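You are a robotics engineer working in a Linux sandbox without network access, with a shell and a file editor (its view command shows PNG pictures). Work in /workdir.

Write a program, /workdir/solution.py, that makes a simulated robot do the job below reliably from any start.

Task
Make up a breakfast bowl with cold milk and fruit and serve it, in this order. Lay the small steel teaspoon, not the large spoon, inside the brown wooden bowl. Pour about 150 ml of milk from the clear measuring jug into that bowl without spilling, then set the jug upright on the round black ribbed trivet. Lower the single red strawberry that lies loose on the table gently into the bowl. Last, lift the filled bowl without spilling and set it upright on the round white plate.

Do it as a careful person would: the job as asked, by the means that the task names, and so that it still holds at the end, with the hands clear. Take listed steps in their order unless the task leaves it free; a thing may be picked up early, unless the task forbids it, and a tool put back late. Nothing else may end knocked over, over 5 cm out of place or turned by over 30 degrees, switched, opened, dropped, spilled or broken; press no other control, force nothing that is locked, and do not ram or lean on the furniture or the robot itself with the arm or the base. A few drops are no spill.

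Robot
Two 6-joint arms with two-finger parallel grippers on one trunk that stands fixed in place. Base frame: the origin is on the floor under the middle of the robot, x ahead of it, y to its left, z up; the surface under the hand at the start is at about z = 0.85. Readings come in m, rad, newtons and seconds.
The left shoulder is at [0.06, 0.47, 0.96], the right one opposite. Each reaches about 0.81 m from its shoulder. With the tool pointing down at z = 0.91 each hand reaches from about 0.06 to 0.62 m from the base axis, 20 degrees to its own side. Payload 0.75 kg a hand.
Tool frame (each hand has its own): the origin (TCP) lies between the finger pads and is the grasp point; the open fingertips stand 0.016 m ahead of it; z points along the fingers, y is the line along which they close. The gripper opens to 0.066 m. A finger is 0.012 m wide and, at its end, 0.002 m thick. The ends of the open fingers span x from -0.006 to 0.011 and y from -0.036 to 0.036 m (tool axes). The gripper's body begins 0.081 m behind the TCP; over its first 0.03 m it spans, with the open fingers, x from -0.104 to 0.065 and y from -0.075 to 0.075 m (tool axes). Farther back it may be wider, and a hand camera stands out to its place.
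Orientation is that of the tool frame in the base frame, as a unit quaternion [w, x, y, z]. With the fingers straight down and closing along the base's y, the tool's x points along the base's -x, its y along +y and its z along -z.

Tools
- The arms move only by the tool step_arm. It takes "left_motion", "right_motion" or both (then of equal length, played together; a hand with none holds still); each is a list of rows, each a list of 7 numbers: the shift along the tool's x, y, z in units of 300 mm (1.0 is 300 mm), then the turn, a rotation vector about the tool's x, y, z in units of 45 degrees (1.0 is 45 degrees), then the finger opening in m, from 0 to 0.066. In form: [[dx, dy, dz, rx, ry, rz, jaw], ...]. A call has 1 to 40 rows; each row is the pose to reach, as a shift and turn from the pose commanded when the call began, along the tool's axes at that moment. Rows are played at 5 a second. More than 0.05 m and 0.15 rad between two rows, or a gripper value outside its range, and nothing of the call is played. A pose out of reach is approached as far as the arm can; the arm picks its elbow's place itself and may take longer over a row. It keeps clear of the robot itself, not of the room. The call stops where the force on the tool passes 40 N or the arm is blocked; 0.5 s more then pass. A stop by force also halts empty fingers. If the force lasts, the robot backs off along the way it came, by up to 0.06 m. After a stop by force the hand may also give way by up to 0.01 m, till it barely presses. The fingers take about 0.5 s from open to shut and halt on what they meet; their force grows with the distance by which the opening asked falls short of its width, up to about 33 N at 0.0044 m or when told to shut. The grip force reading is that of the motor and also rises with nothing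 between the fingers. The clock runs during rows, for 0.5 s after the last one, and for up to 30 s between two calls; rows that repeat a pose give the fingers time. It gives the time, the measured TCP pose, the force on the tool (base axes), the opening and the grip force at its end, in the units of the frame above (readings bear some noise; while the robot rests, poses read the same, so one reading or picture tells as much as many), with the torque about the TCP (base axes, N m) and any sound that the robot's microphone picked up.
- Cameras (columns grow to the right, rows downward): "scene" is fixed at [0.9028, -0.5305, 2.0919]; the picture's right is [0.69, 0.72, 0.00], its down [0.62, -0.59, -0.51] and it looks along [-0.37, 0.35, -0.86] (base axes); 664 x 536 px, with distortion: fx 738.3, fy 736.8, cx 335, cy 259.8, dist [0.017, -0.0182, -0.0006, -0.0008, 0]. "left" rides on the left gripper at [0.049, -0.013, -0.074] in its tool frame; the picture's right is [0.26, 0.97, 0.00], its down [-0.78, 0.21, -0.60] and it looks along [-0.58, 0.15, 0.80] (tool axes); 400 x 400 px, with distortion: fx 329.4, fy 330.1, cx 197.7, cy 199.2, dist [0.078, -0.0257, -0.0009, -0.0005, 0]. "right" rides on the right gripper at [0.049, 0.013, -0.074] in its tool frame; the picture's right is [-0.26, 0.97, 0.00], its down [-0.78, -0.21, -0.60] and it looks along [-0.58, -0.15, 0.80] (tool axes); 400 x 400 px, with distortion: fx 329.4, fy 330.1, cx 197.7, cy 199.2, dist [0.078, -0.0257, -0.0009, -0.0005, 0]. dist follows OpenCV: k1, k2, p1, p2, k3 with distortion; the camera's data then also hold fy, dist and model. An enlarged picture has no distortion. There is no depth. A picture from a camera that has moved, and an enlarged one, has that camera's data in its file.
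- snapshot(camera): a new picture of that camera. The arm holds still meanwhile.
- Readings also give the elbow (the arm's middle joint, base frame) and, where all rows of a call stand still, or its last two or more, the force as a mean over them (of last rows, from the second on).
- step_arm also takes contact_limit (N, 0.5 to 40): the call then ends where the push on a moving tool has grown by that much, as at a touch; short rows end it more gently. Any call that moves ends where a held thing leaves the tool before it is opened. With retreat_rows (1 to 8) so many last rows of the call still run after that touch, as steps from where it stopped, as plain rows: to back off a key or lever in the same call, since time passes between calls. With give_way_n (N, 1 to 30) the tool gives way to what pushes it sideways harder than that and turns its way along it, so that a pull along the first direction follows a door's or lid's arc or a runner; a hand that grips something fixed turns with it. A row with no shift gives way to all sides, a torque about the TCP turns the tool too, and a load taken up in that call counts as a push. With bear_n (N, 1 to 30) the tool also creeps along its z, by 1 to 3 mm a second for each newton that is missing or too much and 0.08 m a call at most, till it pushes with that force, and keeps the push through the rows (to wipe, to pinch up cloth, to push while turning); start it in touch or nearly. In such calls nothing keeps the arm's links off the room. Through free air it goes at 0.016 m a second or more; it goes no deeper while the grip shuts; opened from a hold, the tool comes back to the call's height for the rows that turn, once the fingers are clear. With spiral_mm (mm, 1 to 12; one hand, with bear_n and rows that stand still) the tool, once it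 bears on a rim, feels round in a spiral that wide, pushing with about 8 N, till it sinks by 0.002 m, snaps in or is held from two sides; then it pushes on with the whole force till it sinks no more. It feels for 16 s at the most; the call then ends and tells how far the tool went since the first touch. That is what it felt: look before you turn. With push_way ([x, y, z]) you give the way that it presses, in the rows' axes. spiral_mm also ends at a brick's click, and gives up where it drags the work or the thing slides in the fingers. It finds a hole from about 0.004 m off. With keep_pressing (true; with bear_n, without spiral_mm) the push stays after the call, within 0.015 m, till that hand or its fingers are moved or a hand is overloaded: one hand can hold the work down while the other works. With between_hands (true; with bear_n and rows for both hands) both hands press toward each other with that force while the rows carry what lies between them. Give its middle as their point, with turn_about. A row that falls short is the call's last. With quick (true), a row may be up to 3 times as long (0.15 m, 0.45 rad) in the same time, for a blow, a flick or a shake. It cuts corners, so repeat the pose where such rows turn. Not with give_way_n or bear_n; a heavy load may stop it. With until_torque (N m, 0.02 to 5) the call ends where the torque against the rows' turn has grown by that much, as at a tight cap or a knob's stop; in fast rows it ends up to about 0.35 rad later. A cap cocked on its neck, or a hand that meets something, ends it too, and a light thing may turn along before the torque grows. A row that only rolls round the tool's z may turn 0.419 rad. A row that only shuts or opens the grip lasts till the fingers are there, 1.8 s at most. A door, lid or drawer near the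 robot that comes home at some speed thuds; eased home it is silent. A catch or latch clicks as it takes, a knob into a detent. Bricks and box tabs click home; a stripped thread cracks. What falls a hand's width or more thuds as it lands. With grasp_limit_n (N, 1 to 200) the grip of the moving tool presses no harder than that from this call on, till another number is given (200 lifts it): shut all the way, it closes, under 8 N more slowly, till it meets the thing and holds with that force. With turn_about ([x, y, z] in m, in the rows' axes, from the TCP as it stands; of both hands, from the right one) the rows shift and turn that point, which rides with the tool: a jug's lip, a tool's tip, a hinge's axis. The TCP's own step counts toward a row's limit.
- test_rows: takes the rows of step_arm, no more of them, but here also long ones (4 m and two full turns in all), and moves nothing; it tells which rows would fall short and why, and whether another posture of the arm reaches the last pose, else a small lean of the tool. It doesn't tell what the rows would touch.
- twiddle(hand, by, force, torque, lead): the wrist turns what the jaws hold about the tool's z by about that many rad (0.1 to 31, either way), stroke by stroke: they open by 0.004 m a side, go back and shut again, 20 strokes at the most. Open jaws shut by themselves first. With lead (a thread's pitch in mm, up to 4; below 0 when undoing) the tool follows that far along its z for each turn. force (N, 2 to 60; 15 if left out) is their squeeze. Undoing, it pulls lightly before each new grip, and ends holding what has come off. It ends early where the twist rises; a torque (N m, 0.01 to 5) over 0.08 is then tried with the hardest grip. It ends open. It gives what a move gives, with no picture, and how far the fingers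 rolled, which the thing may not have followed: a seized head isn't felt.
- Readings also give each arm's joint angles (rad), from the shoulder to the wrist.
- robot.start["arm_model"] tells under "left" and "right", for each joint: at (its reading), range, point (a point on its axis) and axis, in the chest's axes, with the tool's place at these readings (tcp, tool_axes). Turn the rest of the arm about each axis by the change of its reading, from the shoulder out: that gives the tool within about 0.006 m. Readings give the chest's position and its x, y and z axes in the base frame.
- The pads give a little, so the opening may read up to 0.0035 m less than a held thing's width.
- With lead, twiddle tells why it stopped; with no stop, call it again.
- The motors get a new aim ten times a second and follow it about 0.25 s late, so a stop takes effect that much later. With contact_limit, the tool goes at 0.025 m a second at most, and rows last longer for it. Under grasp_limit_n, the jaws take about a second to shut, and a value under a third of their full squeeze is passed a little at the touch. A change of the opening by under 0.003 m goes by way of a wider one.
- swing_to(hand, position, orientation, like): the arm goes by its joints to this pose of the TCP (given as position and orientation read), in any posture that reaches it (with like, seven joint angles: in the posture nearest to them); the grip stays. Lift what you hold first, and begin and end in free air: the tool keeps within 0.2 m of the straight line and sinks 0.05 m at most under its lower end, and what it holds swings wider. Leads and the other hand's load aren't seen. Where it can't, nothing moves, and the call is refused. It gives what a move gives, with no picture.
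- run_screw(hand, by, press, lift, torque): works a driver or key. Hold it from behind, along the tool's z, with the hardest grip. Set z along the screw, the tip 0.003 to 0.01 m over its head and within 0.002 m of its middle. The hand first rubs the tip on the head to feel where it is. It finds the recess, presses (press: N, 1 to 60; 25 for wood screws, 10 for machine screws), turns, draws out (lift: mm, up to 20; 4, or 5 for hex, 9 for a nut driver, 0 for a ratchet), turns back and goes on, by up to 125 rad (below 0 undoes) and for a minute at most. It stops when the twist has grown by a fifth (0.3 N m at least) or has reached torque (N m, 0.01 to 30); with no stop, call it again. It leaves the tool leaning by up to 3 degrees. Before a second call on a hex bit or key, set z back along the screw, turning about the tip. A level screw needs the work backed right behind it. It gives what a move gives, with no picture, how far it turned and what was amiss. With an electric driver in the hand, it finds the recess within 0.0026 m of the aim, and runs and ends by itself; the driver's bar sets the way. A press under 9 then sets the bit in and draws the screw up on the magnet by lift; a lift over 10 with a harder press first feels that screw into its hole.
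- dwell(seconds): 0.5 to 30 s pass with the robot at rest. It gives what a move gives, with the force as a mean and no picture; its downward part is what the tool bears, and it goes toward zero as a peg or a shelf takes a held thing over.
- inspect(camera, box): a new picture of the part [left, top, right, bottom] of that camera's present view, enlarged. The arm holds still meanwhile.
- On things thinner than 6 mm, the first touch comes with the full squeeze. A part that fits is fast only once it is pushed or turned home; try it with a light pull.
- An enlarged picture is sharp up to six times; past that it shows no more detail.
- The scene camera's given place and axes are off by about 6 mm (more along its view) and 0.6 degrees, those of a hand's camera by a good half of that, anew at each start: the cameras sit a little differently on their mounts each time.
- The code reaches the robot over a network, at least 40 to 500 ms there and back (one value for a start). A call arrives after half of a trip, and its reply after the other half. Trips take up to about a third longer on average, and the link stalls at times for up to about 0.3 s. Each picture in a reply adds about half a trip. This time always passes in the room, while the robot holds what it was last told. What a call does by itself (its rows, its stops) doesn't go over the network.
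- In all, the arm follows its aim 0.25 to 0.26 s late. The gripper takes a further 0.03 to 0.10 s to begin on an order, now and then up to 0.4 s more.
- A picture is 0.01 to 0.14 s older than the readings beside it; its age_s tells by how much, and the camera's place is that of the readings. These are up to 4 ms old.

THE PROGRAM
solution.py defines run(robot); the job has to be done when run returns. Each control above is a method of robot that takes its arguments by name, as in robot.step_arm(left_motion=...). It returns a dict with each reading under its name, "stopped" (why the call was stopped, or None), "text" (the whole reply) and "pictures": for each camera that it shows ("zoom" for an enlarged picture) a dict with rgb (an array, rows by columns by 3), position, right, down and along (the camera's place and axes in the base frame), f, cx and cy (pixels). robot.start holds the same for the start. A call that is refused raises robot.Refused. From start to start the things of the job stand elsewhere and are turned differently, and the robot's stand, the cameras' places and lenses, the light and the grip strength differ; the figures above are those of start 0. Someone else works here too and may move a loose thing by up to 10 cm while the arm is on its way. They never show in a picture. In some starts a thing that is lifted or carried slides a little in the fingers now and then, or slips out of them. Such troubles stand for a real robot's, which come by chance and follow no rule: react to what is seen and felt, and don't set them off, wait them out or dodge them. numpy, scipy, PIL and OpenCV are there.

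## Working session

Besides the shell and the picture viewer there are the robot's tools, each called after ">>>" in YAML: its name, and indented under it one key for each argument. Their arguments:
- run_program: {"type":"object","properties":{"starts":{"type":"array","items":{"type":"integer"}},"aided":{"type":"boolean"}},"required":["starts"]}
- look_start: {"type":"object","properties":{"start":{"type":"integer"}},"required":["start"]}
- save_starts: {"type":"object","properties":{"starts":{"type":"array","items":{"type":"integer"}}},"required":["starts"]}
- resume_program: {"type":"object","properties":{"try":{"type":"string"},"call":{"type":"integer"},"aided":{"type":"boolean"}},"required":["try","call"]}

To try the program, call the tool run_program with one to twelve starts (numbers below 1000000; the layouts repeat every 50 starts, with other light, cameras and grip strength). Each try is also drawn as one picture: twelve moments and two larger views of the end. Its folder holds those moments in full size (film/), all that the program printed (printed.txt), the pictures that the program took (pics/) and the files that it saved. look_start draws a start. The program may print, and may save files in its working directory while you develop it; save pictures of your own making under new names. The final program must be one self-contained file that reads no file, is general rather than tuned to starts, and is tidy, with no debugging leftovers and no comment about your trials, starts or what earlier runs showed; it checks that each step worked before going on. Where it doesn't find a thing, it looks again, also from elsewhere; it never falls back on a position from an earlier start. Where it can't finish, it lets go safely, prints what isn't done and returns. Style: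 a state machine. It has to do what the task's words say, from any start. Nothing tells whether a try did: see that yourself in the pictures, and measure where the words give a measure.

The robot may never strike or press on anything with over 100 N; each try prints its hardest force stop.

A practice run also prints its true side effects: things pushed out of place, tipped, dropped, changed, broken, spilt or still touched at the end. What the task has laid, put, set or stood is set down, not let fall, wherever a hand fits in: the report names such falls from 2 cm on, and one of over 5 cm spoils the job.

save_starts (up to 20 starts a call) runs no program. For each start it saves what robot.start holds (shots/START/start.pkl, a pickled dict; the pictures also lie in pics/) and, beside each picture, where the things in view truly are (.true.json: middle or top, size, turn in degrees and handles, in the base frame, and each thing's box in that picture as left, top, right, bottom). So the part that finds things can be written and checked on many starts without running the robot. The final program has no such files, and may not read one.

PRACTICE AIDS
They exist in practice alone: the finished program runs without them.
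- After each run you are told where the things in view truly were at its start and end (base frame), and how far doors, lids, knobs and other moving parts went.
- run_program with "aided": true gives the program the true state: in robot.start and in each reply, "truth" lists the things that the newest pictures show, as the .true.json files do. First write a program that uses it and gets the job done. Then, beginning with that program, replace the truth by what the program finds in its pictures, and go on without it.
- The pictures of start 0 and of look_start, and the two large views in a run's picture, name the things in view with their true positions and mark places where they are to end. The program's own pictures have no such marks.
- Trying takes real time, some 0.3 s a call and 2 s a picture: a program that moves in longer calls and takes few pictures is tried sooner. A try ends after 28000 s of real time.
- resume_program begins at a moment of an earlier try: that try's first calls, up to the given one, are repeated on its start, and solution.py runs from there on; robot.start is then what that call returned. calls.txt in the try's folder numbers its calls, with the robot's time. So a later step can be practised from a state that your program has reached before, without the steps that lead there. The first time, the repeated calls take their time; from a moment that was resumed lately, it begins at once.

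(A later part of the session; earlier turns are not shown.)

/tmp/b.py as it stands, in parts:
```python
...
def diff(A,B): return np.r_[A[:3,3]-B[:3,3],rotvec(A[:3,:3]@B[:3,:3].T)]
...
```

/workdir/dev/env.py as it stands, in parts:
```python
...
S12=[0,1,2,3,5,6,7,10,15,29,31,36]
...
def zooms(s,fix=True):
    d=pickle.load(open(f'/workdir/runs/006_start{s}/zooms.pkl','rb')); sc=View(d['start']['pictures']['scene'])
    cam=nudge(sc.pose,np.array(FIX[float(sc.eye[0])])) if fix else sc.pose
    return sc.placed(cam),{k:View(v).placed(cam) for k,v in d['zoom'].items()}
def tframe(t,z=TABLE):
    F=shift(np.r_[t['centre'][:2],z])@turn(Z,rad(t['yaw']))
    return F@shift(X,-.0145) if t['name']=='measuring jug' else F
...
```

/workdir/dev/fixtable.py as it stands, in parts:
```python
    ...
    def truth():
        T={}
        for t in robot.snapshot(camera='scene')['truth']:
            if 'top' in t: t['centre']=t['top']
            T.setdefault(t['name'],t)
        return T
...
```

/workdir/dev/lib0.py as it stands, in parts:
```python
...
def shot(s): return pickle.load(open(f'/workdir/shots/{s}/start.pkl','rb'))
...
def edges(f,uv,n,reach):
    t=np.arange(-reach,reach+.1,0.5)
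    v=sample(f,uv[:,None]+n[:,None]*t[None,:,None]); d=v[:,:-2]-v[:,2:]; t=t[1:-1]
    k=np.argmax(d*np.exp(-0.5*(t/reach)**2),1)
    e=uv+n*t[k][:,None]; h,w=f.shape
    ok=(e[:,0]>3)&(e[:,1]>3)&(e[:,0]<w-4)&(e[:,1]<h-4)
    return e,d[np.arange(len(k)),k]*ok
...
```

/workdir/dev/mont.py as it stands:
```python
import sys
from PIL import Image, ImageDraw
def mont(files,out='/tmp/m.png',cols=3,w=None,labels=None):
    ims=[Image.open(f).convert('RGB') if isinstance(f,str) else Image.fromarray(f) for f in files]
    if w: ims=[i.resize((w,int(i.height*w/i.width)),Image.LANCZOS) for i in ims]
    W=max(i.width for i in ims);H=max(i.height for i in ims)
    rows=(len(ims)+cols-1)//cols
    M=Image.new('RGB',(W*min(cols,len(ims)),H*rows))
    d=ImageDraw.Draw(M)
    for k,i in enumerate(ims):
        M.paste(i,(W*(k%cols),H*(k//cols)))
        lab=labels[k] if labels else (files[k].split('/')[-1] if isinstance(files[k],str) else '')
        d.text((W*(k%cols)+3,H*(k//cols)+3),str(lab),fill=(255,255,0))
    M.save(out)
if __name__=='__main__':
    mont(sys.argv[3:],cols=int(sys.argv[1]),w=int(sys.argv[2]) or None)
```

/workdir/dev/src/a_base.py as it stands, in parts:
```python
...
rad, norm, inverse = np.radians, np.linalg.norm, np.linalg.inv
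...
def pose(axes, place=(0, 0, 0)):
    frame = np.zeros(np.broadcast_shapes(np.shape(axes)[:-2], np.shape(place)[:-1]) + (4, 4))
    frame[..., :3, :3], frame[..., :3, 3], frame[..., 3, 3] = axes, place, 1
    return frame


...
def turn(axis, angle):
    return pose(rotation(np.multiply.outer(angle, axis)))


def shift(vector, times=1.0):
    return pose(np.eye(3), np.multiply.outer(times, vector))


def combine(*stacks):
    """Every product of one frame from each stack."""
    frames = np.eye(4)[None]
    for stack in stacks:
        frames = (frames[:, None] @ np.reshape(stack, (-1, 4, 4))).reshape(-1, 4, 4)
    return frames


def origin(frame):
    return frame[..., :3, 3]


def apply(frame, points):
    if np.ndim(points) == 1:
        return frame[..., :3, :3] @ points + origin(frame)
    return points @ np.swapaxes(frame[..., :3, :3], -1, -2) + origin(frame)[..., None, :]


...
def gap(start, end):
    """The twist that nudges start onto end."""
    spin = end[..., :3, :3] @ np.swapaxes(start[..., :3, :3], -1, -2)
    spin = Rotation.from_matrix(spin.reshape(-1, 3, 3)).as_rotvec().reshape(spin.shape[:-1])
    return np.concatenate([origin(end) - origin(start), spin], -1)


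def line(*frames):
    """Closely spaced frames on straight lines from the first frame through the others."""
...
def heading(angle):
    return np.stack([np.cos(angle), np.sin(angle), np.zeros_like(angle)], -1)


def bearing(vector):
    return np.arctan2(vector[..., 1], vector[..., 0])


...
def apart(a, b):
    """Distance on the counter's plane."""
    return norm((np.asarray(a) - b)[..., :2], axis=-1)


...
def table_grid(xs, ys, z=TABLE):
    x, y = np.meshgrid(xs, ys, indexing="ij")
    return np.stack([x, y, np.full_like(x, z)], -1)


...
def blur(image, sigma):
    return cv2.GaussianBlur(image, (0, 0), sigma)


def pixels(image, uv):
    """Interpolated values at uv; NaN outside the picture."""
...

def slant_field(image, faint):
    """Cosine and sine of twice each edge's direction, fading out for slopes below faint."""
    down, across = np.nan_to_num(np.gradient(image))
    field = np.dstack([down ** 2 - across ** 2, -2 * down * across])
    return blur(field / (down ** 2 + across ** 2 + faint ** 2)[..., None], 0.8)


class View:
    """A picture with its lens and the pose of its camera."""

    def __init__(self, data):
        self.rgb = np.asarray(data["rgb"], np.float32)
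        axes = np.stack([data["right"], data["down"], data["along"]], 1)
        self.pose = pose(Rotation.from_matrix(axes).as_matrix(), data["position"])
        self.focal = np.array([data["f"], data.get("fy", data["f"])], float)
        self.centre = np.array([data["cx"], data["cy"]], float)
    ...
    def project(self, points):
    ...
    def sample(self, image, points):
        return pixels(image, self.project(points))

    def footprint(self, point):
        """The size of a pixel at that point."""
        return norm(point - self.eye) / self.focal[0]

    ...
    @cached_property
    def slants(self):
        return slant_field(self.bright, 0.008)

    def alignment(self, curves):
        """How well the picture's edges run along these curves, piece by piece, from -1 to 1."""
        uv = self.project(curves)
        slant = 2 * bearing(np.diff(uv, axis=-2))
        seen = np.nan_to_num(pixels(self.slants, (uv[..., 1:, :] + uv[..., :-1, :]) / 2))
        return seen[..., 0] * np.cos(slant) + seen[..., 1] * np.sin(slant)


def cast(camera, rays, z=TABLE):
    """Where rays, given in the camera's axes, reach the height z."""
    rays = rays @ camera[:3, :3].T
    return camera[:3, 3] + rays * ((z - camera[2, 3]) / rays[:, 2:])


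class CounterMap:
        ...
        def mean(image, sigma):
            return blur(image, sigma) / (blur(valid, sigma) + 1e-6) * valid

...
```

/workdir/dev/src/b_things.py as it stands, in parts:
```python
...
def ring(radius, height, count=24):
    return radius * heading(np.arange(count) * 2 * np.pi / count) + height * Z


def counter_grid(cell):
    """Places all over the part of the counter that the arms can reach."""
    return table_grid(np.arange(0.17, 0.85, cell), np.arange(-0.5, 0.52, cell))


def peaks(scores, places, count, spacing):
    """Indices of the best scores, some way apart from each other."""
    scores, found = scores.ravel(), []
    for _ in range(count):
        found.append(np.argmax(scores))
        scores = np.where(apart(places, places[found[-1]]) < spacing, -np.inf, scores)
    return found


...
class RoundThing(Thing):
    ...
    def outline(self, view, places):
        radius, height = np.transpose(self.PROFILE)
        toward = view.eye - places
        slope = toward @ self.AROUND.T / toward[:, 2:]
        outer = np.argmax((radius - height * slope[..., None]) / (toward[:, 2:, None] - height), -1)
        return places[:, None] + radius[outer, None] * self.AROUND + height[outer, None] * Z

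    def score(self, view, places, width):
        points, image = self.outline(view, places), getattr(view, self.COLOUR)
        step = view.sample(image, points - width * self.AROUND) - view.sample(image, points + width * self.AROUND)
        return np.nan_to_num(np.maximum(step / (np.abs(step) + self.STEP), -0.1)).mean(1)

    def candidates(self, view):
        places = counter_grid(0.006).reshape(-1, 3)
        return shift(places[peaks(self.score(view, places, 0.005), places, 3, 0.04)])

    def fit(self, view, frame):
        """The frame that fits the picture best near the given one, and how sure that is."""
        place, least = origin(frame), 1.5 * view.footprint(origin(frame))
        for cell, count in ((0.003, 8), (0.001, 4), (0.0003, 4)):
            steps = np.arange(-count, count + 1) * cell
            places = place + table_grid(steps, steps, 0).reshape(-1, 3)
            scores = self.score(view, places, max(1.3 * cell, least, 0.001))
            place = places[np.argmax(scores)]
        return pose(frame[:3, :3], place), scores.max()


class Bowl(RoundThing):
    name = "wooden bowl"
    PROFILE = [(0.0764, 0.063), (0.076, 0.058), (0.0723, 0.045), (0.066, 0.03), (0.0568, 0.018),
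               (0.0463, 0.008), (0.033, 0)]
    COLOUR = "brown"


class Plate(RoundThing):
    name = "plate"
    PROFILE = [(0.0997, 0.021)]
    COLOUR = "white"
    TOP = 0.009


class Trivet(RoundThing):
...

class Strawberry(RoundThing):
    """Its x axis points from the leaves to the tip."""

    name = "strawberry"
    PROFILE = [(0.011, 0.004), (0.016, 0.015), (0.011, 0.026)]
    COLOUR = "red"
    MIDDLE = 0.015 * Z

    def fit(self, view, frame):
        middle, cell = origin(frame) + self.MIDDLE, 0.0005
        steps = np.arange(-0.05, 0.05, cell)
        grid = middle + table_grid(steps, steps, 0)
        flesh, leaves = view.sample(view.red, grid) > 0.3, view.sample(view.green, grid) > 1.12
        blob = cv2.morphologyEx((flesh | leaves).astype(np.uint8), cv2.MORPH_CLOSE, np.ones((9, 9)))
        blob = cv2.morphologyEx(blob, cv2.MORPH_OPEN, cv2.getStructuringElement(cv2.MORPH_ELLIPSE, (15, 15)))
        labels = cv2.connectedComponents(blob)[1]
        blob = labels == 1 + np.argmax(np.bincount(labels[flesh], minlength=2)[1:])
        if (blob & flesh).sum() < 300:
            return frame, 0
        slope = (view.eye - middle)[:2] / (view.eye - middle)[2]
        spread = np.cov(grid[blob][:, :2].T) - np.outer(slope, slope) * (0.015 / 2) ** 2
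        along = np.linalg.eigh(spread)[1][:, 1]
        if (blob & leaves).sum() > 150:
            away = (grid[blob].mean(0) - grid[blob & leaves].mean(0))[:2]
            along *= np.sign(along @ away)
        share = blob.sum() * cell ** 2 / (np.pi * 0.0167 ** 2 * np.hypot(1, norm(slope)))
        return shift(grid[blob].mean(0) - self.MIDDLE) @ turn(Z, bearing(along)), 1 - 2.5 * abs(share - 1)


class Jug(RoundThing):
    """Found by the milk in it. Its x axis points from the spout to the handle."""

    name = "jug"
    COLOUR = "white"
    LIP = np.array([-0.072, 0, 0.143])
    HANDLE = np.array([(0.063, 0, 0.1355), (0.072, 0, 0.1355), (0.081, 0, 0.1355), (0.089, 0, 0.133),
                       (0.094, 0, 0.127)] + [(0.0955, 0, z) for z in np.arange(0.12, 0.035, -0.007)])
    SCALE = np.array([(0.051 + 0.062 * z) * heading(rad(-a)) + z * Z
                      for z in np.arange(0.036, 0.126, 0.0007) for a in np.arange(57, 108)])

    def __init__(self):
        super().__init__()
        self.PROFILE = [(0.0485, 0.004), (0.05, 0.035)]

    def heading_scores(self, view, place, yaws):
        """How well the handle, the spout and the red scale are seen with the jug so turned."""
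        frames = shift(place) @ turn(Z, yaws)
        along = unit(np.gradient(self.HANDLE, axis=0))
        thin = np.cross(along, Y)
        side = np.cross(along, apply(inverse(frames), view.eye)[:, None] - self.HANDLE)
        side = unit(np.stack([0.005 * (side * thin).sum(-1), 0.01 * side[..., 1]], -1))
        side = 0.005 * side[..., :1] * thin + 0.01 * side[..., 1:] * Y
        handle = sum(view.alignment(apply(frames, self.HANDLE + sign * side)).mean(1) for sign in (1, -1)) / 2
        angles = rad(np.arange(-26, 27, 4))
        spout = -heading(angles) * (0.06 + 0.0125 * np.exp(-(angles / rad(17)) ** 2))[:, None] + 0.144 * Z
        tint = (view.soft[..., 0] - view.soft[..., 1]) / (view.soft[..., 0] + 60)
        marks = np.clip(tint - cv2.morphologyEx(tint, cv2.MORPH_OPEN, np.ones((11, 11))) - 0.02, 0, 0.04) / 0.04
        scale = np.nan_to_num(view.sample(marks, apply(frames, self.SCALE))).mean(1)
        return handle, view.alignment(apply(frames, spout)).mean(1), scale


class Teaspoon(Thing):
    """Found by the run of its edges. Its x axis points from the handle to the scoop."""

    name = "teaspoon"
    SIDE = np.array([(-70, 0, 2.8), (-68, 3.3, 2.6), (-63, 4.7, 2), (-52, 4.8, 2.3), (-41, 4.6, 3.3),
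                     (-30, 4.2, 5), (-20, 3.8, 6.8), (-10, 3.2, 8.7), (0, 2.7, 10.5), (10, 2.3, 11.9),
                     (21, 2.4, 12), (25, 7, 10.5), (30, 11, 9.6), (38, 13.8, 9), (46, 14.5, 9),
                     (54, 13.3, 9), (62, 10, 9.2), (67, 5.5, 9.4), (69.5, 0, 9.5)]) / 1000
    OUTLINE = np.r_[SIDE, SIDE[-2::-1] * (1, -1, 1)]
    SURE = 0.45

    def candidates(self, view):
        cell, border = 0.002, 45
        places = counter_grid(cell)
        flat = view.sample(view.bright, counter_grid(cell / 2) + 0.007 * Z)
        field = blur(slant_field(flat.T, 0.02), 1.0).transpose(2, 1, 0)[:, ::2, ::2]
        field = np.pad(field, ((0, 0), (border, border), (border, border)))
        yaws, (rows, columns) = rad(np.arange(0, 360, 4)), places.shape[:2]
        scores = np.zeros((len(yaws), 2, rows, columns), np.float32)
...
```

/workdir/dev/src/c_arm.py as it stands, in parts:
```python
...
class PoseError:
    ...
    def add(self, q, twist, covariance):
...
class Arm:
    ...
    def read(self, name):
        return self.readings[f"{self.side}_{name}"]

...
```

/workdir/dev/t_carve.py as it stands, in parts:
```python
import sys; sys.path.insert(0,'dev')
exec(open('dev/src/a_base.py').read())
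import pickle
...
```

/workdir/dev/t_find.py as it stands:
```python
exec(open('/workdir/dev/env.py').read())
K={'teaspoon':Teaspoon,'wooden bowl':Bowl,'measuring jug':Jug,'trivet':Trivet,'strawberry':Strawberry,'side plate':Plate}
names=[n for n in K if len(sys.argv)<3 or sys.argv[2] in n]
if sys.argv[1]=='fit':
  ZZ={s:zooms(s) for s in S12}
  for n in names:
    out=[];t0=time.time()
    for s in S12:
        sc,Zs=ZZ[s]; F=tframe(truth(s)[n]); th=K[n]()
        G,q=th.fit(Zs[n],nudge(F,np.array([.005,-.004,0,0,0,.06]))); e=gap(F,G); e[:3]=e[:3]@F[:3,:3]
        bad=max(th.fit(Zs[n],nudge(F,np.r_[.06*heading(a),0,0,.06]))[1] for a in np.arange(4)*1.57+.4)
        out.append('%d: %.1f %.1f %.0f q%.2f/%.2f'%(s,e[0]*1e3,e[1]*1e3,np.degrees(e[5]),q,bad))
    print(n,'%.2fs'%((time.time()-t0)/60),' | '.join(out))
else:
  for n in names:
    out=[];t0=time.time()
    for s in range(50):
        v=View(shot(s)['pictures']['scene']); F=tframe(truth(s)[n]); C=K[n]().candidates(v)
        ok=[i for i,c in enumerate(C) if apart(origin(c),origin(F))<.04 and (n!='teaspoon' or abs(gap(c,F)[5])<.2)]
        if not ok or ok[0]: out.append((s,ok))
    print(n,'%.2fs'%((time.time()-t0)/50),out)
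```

View /tmp/m.png

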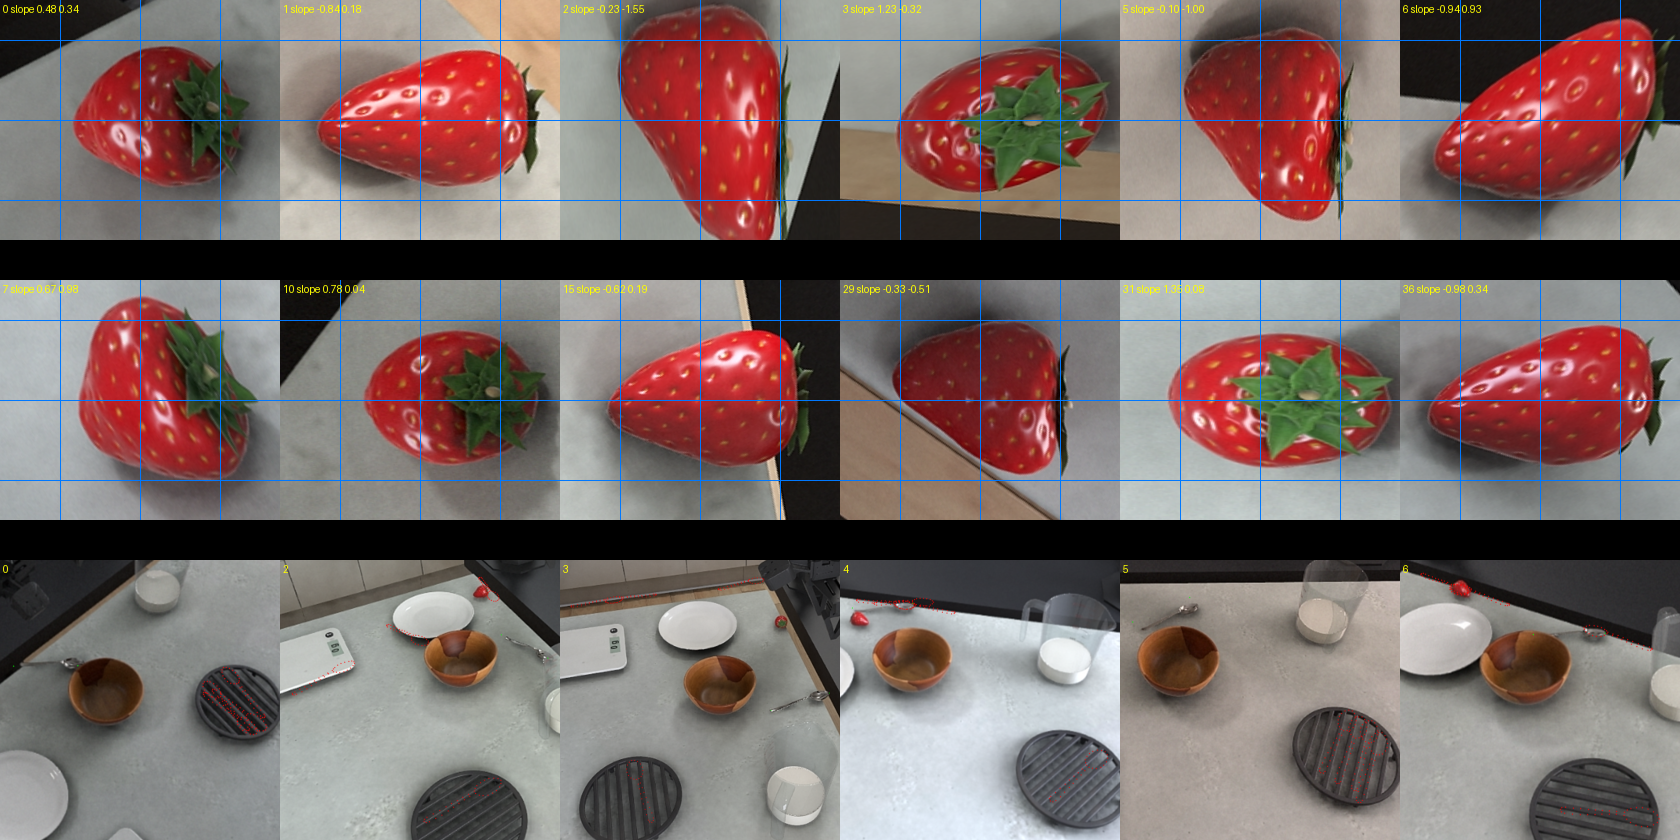

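```bash
cd /workdir && python3 - <<'E'
s=open('dev/src/b_things.py').read()
i=s.index('    def score(self, view, places, width):'); j=s.index('class Bowl')
s=s[:i]+'''    def contrast(self, view, outlines, width):
        image = getattr(view, self.COLOUR)
        step = view.sample(image, outlines - width * self.AROUND) - view.sample(image, outlines + width * self.AROUND)
        return np.nan_to_num(np.maximum(step / (np.abs(step) + self.STEP), -0.1)).mean(-1)

    def candidates(self, view):
        places = counter_grid(0.006).reshape(-1, 3)
        return shift(places[peaks(self.contrast(view, self.outline(view, places), 0.005), places, 3, 0.04)])

    def fit(self, view, frame):
        """The frame that fits the picture best near the given one, and how sure that is."""
        place, least = origin(frame), 1.5 * view.footprint(origin(frame))
        for cell, count in ((0.003, 10), (0.001, 4), (0.0003, 4)):
            places = place + offsets(cell, count)
            scores = self.contrast(view, self.outline(view, places), max(1.3 * cell, least, 0.001))
            place = places[np.argmax(scores)]
        return pose(frame[:3, :3], place), scores.max()


'''+s[j:]
s=s.replace('''def peaks(''','''def offsets(cell, count):
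    steps = np.arange(-count, count + 1) * cell
    return table_grid(steps, steps, 0).reshape(-1, 3)


def peaks(''')
i=s.index('class Strawberry'); j=s.index('class Jug')
s=s[:i]+'''class Strawberry(RoundThing):
    """A cone on its side. Its x axis points from the tip to the leaves."""

    name = "strawberry"
    PROFILE = [(0.011, 0.004), (0.016, 0.015), (0.011, 0.026)]
    COLOUR = "red"
    STEP = 0.2
    AXIS = shift(Z, 0.0135) @ turn(Y, rad(69))
    SHAPE = apply(AXIS, np.concatenate([ring(radius / 1000, along / 1000, 12) for radius, along in (
        (2, -19), (7, -15), (11.5, -8), (14.8, 0), (16.2, 7), (15, 13), (10, 17))]))
    LEAVES = apply(AXIS, ring(0.006, 0.019, 12))

    def fit(self, view, frame):
        place = origin(super().fit(view, frame)[0])
        frames = shift(place) @ turn(Z, rad(np.arange(0, 360, 7.5)))
        shapes, moves = apply(frames, self.SHAPE), offsets(0.001, 8)[:, None, None]
        slopes = (shapes - view.eye) / (view.eye - shapes)[..., 2:]
        outlines = np.take_along_axis(shapes, np.argmax(slopes @ self.AROUND.T, 1)[..., None], 1) + moves
        leaves = (view.sample(view.green, apply(frames, self.LEAVES) + moves) > 1.1).mean(-1)
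        scores = np.mean([self.contrast(view, outlines, width) for width in (0.001, 0.002, 0.004)], 0)
        move, yaw = np.unravel_index(np.argmax(scores + 0.15 * leaves), scores.shape)
        return shift(moves[move, 0, 0]) @ frames[yaw], scores[move, yaw]


'''+s[j:]
i=s.index('    def candidates(self, view):\n        cell, border'); j=s.index('    def fit(self, view, frame):\n        for cell, count in ((0.0012')
s=s[:i]+'''    def candidates(self, view):
        """Where a spoon's shape of glints and shades stands out from plain counter around it."""
        cell, half = 0.0015, 60
        places = counter_grid(cell)
        flat = np.nan_to_num(view.sample(view.rgb, places + 0.008 * Z)).astype(np.uint8)
        ground = cv2.medianBlur(flat, 25).astype(np.float32)
        grey, plain = flat.mean(2, dtype=np.float32), ground.mean(2)
        odd = np.clip(np.abs(grey - plain) / (plain + 40) / 0.12 - 0.3, 0, 1)
        odd = cv2.morphologyEx(odd, cv2.MORPH_CLOSE, np.ones((3, 3)))
        steel = odd * (np.ptp(flat, axis=2) < 0.3 * grey + 10) * (plain > 0.55 * np.percentile(plain[plain > 5], 70))
        yaws, scores = rad(np.arange(0, 360, 5)), []
        for curve in apply(turn(Z, yaws), self.OUTLINE):
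            shape = np.zeros((2 * half + 1,) * 2, np.float32)
            cv2.fillPoly(shape, [np.round(curve[:, 1::-1] / cell).astype(np.int32) + half], 1)
            inside = shape / (blur(shape, 6) + 1e-3)
            around = cv2.dilate(shape, np.ones((17, 17))) - cv2.dilate(shape, np.ones((5, 5)))
            scores.append(cv2.filter2D(steel, -1, inside / inside.sum()) - cv2.filter2D(odd, -1, around / around.sum()))
        scores, places = np.reshape(scores, (len(yaws), -1)), places.reshape(-1, 3)
        best = peaks(scores.max(0), places, 3, 0.03)
        return shift(places[best]) @ turn(Z, yaws[scores[:, best].argmax(0)])

    def fit(self, view, frame):
        for cell, count, ends in ((0.0015, 9, [0, np.pi]), (0.0004, 4, [0.0])):
            yaws = np.add.outer(ends, np.arange(-count, count + 1) * cell / 0.07)
            frames = combine(shift(origin(frame) + offsets(cell, count)), turn(Z, yaws), pose(frame[:3, :3]))
            scores = view.alignment(apply(frames, self.OUTLINE)).mean(1)
            frame = frames[np.argmax(scores)]
        return frame, scores.max()
'''
open('dev/src/b_things.py','w').write(s)
E
python3 dev/t_find.py fit straw; python3 dev/t_find.py fit spoon; python3 dev/t_find.py cand spoon
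cat > dev/t_jug.py <<'E'
exec(open('/workdir/dev/env.py').read())
ims=[];lab=[]
for s in S12:
    sc,Zs=zooms(s); F=tframe(truth(s)['measuring jug']); v=Zs['measuring jug']; j=Jug(); R=[]
    for lv in np.arange(.03,.046,.001):
      for r in (.049,.0495,.05,.0505):
        j.PROFILE=[(r-.002,.004),(r,lv)]; G,q=j.fit(v,F); R.append((q,lv,r,G))
    q,lv,r,G=max(R,key=lambda x:x[0])
    yaws=np.arange(-180,180,1.); H=j.heading_scores(v,origin(G),rad(yaws)+bearing(F[:3,0]))
    print(s,'%.2f lv %.3f r %.4f'%(q,lv,r),(origin(G)-origin(F))[:2]*1000,[(yaws[h.argmax()],round(float(h.max()),2),round(float(h[abs(yaws)>20].max()),2)) for h in H])
    a,z=np.meshgrid(rad(np.arange(-180,180,.5)),np.arange(.15,0,-.0005)); P=heading(a)*(.051+.062*z)[...,None]+z[...,None]*Z
    im=np.nan_to_num(v.sample(v.rgb,apply(G,P))).astype(np.uint8).copy()
    for k in range(0,720,60): cv2.line(im,(k,0),(k,10),(0,0,255))
    for k in range(0,300,20): cv2.line(im,(0,k),(10,k),(0,0,255))
    if s in (1,10,31,36): ims.append(im); lab.append(s)
mont(ims,cols=2,labels=lab)
E
python3 dev/t_jug.py
```

```text
strawberry 0.19s 0: 0.4 -1.3 3 q0.35/0.25 | 1: 0.3 -1.1 -0 q0.48/0.18 | 2: 1.0 1.0 -13 q0.41/0.19 | 3: 0.6 1.0 -10 q0.40/0.19 | 5: 2.6 0.5 0 q0.50/0.25 | 6: 1.3 -2.5 -2 q0.45/0.33 | 7: 1.6 -1.2 -6 q0.34/0.25 | 10: 3.1 0.3 -8 q0.33/0.19 | 15: 2.6 -0.9 5 q0.49/0.26 | 29: -0.3 -1.9 5 q0.51/0.16 | 31: -0.0 0.7 -4 q0.37/0.19 | 36: 0.4 -1.2 3 q0.47/0.21
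teaspoon 0.05s 0: 0.9 1.3 1 q0.72/0.31 | 1: 3.6 0.8 -1 q0.64/0.33 | 2: -1.9 1.3 2 q0.61/0.44 | 3: 3.8 2.2 1 q0.64/0.41 | 5: -2.0 1.7 3 q0.60/0.41 | 6: 0.3 2.3 1 q0.57/0.42 | 7: -2.2 0.7 1 q0.65/0.33 | 10: 5.4 -0.6 -0 q0.67/0.42 | 15: 1.4 -1.8 -0 q0.73/0.36 | 29: -0.5 -0.6 0 q0.69/0.41 | 31: -0.4 -4.0 -2 q0.64/0.27 | 36: 3.1 1.0 -0 q0.57/0.20
teaspoon 2.13s [(0, []), (1, []), (2, []), (3, []), (4, []), (5, []), (6, []), (7, []), (8, []), (9, []), (10, []), (11, []), (13, []), (14, []), (15, []), (16, []), (17, []), (20, []), (21, []), (22, []), (23, []), (24, []), (25, []), (27, []), (28, []), (30, []), (31, []), (32, []), (33, []), (34, [2]), (35, []), (36, []), (39, []), (40, []), (41, [1]), (42, [1]), (43, []), (44, []), (45, []), (46, []), (48, []), (49, [])]
0 0.74 lv 0.036 r 0.0505 [-1.4  1.3] [(-1.0, 0.39, 0.26), (1.0, 0.48, 0.41), (1.0, 0.04, 0.03)]
1 0.79 lv 0.038 r 0.0500 [-0.7 -0.3] [(2.0, 0.47, 0.16), (1.0, 0.83, 0.23), (-10.0, 0.12, 0.1)]
2 0.81 lv 0.039 r 0.0500 [-1.  -0.7] [(0.0, 0.45, 0.36), (2.0, 0.75, 0.36), (-8.0, 0.13, 0.12)]
3 0.83 lv 0.040 r 0.0500 [-0.7 -1. ] [(0.0, 0.41, 0.17), (-2.0, 0.47, 0.27), (-10.0, 0.07, 0.07)]
5 0.67 lv 0.037 r 0.0500 [-0.7 -0.3] [(14.0, 0.32, 0.2), (1.0, 0.81, 0.37), (-18.0, 0.14, 0.13)]
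6 0.77 lv 0.038 r 0.0500 [-0.7  0. ] [(0.0, 0.43, 0.27), (-4.0, 0.65, 0.31), (-7.0, 0.09, 0.08)]
7 0.80 lv 0.038 r 0.0505 [-1.  -1.7] [(1.0, 0.45, 0.29), (-1.0, 0.64, 0.44), (-11.0, 0.07, 0.06)]
10 0.74 lv 0.038 r 0.0505 [-0.3  5.6] [(-1.0, 0.44, 0.24), (140.0, 0.51, 0.51), (-11.0, 0.07, 0.06)]
15 0.77 lv 0.037 r 0.0500 [-1.3  1.3] [(0.0, 0.42, 0.18), (52.0, 0.49, 0.49), (-5.0, 0.07, 0.06)]
29 0.71 lv 0.039 r 0.0500 [0.  6.3] [(0.0, 0.42, 0.24), (-133.0, 0.34, 0.34), (-17.0, 0.0, 0.0)]
31 0.86 lv 0.038 r 0.0505 [-1. -2.] [(0.0, 0.49, 0.18), (0.0, 0.49, 0.28), (-10.0, 0.15, 0.13)]
36 0.77 lv 0.039 r 0.0495 [ 0.  -0.7] [(-2.0, 0.43, 0.23), (5.0, 0.79, 0.35), (-11.0, 0.1, 0.1)]
```

View /tmp/m.png

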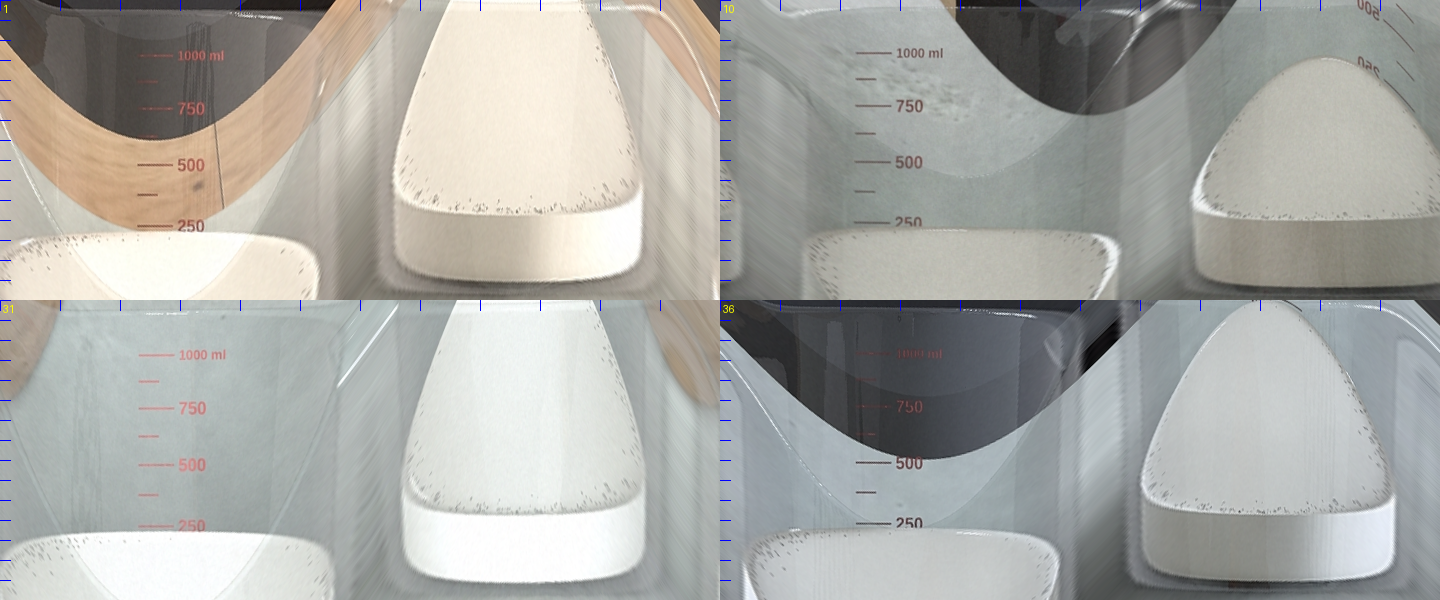

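```bash
cd /workdir && cat > dev/t_sp2.py <<'E'
exec(open('/workdir/dev/env.py').read())
ims=[];lab=[]
for s in (0,2,5):
    view=View(shot(s)['pictures']['scene']); cell=.0015
    places = counter_grid(cell)
    flat = np.nan_to_num(view.sample(view.rgb, places + 0.008 * Z)).astype(np.uint8)
    ground = cv2.medianBlur(flat, 25).astype(np.float32)
    grey, plain = flat.mean(2, dtype=np.float32), ground.mean(2)
    odd = np.clip(np.abs(grey - plain) / (plain + 40) / 0.12 - 0.3, 0, 1)
    odd = cv2.morphologyEx(odd, cv2.MORPH_CLOSE, np.ones((3, 3)))
    steel = odd * (np.ptp(flat, axis=2) < 0.3 * grey + 10) * (plain > 0.55 * np.percentile(plain[plain > 5], 70))
    m=(np.dstack([odd,steel,steel])*255).astype(np.uint8)
    for P in apply(Teaspoon().candidates(view),Teaspoon.OUTLINE):
        cv2.polylines(flat,[np.round((P-places[0,0])[:,1::-1]/cell).astype(np.int32)],True,(0,255,0))
    ims+=[flat,m]
mont(ims,cols=2,w=600)
E
python3 dev/t_sp2.py
```

```text
(no output)
```

View /tmp/m.png

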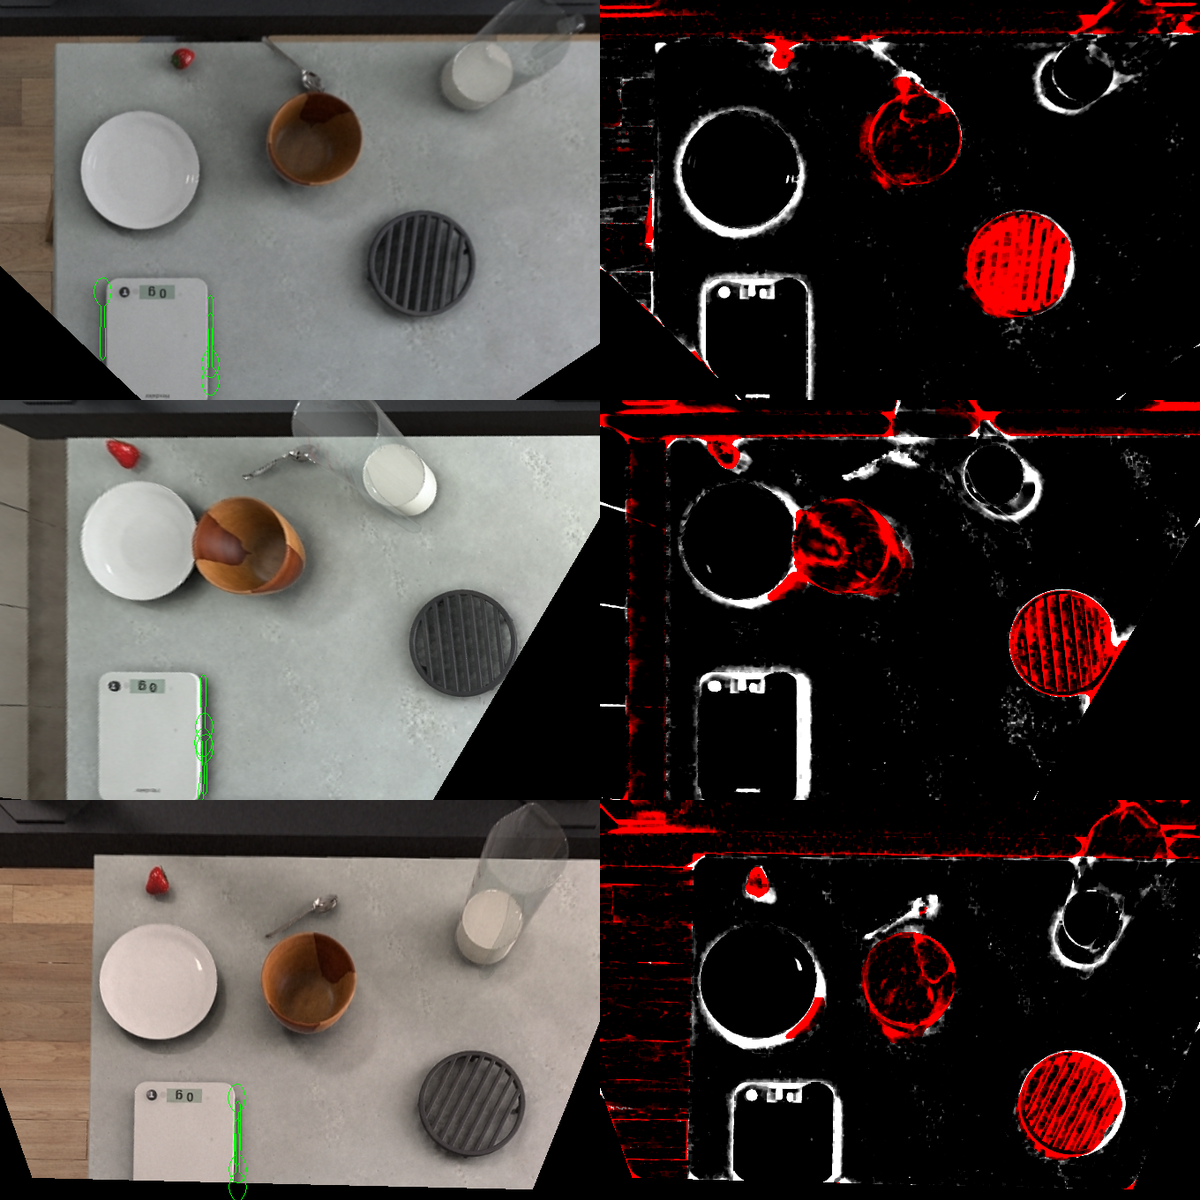

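```bash
cd /workdir && python3 - <<'E'
s=open('dev/src/b_things.py').read()
i=s.index('    def candidates(self, view):\n        """Where a spoon')
s=s[:i]+'''    def candidates(self, view):
        """Frames whose scoop lies on a patch of colourless glints."""
        places = counter_grid(0.0015)
        flat = view.sample(view.rgb, places + 0.006 * Z)
        grey = np.nan_to_num(flat.mean(2))
        other = ~(blur(np.ptp(flat, axis=2), 3) < 0.25 * blur(grey, 3))
        other |= blur(grey, 6) < 0.4 * np.percentile(grey[grey >= min(5, grey.max())], 70)
        glints = np.sqrt(np.abs(cv2.cornerMinEigenVal(np.log(grey + 60), 5))) * ~other
        places = places.reshape(-1, 3)
        return shift(places[peaks(blur(glints, 6), places, 5, 0.04)] - self.SCOOP)

    def fit(self, view, frame):
        frame = frame @ shift(self.SCOOP)
        for cell, count, yaws in ((0.003, 6, np.arange(0, 360, 2.5)), (0.001, 4, np.arange(-3, 3.1, 0.75)),
                                  (0.0004, 3, np.arange(-1, 1.1, 0.25))):
            frames = combine(shift(origin(frame) + offsets(cell, count)), turn(Z, rad(yaws)), pose(frame[:3, :3]))
            scores = view.alignment(apply(frames, self.OUTLINE - self.SCOOP), 0.3 * cell).mean(1)
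            frame = frames[np.argmax(scores)]
        return frame @ shift(-self.SCOOP), scores.max()
'''
s=s.replace("    SURE = 0.45\n","    SCOOP = 0.046 * X\n    SURE = 0.45\n")
s=s.replace('''                      for z in np.arange(0.036, 0.126, 0.0007) for a in np.arange(57, 108)])''','''                      for mark in (0.0675, 0.096, 0.1225) for z in mark + np.arange(-0.004, 0.004, 0.0006)
                      for a in np.arange(78, 112)])''')
s=s.replace('''        self.PROFILE = [(0.0485, 0.004), (0.05, 0.035)]
''','''        self.fill(250)

    def fill(self, millilitres):
        level = 0.005 + millilitres / 7500
        self.PROFILE = [(0.048, 0.005), (0.0478 + 0.062 * level, level)]

    def fit(self, view, frame):
        frame, sure = super().fit(view, frame)
        if sure < self.SURE:
            return frame, sure
        places = origin(frame) + offsets(0.0007, 12)
        scores = self.contrast(view, self.outline(view, places), 0.001)
        for circle in (self.PROFILE[1], (0.0595, 0.145)):
            scores += 0.6 * view.alignment(places[:, None] + ring(*circle, 48)).mean(1)
        frames = shift(places[np.argmax(scores)]) @ turn(Z, rad(np.arange(0, 360, 0.75)))
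        scores = self.heading_scores(view, frames)
        self.debug = scores  #DEV
        return frames[np.argmax(scores)], sure
''')
s=s.replace('''view, place, yaws):
        """How well the handle, the spout and the red scale are seen with the jug so turned."""
        frames = shift(place) @ turn(Z, yaws)
''','''view, frames):
        """How well the handle, the spout and the red scale are seen with the jug so turned."""
''')
s=s.replace("return handle, view.alignment(apply(frames, spout)).mean(1), scale","return handle + 0.3 * view.alignment(apply(frames, spout)).mean(1) + scale")
open('dev/src/b_things.py','w').write(s)
s=open('dev/src/a_base.py').read()
i=s.index('def slant_field'); j=s.index('class View:')
s=s[:i]+s[j:]
i=s.index('    def slants(self):'); j=s.index('def cast(')
s=s[:i]+'''    def slants(self):
        """Cosine and sine of twice each edge's direction, fading out for faint edges."""
        down, across = np.gradient(self.bright)
        return np.dstack([down ** 2 - across ** 2, -2 * down * across]) / (down ** 2 + across ** 2 + 6e-5)[..., None]

    def alignment(self, curves, slack=0.0):
        """How well the picture's edges run along these curves, piece by piece, from -1 to 1."""
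        uv = self.project(curves)
        slant = 2 * bearing(np.diff(uv, axis=-2))
        field = blur(self.slants, np.clip(slack / self.footprint(curves.reshape(-1, 3)[0]), 0.8, 5))
        seen = np.nan_to_num(pixels(field, (uv[..., 1:, :] + uv[..., :-1, :]) / 2))
        return seen[..., 0] * np.cos(slant) + seen[..., 1] * np.sin(slant)


'''+s[j:]
open('dev/src/a_base.py','w').write(s)
s=open('dev/t_find.py').read()
s=s.replace("apart(origin(c),origin(F))<.04 and (n!='teaspoon' or abs(gap(c,F)[5])<.2)","apart(*[apply(x,getattr(K[n],'SCOOP',0*X)) for x in (c,F)])<.045")
open('dev/t_find.py','w').write(s)
E
python3 dev/t_find.py fit jug; python3 dev/t_find.py fit spoon; python3 dev/t_find.py cand spoon
```

```text
measuring jug 0.04s 0: 0.5 0.5 1 q0.74/0.39 | 1: 0.3 -0.4 2 q0.79/0.19 | 2: -1.2 -0.3 -0 q0.78/0.24 | 3: -1.5 -0.2 -0 q0.80/0.16 | 5: 0.4 -0.7 -0 q0.66/0.33 | 6: 0.0 0.0 -2 q0.76/0.32 | 7: -1.4 0.4 1 q0.77/0.22 | 10: 0.3 -4.7 -1 q0.69/0.30 | 15: -0.3 -0.4 -1 q0.76/0.26 | 29: -6.6 -0.3 -0 q0.70/0.31 | 31: -1.5 -1.5 0 q0.83/0.26 | 36: 1.0 -0.1 -0 q0.76/0.30
teaspoon 0.11s 0: 0.9 1.4 0 q0.72/0.42 | 1: 3.6 1.0 -1 q0.65/0.30 | 2: -0.3 1.4 1 q0.62/0.37 | 3: 4.0 2.5 1 q0.64/0.42 | 5: -0.0 1.7 2 q0.60/0.40 | 6: 0.6 2.5 0 q0.60/0.42 | 7: -1.9 0.8 1 q0.65/0.36 | 10: -2.5 -0.7 -0 q0.59/0.34 | 15: 2.7 2.1 2 q0.67/0.39 | 29: -0.6 -0.6 0 q0.69/0.48 | 31: -0.6 -4.0 -2 q0.65/0.41 | 36: 3.2 1.0 -0 q0.57/0.34
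teaspoon 0.13s [(1, [1]), (2, [1]), (4, [1]), (5, [2]), (6, [1]), (7, [1]), (8, [1]), (9, [2]), (10, [1]), (11, [4]), (12, [1, 3]), (13, [2]), (14, [2]), (15, [3]), (16, [1]), (17, [2]), (18, [1]), (19, [2, 4]), (20, [2]), (21, [1]), (22, [1]), (23, [2]), (25, [1]), (26, [2]), (27, [1]), (28, [2]), (30, [1]), (31, [2]), (32, [1]), (33, [2]), (34, [3]), (35, [2]), (36, [1]), (38, [1]), (39, [2]), (40, [2]), (41, [2]), (43, [1]), (44, [2]), (45, [1]), (47, [2]), (49, [2])]
```

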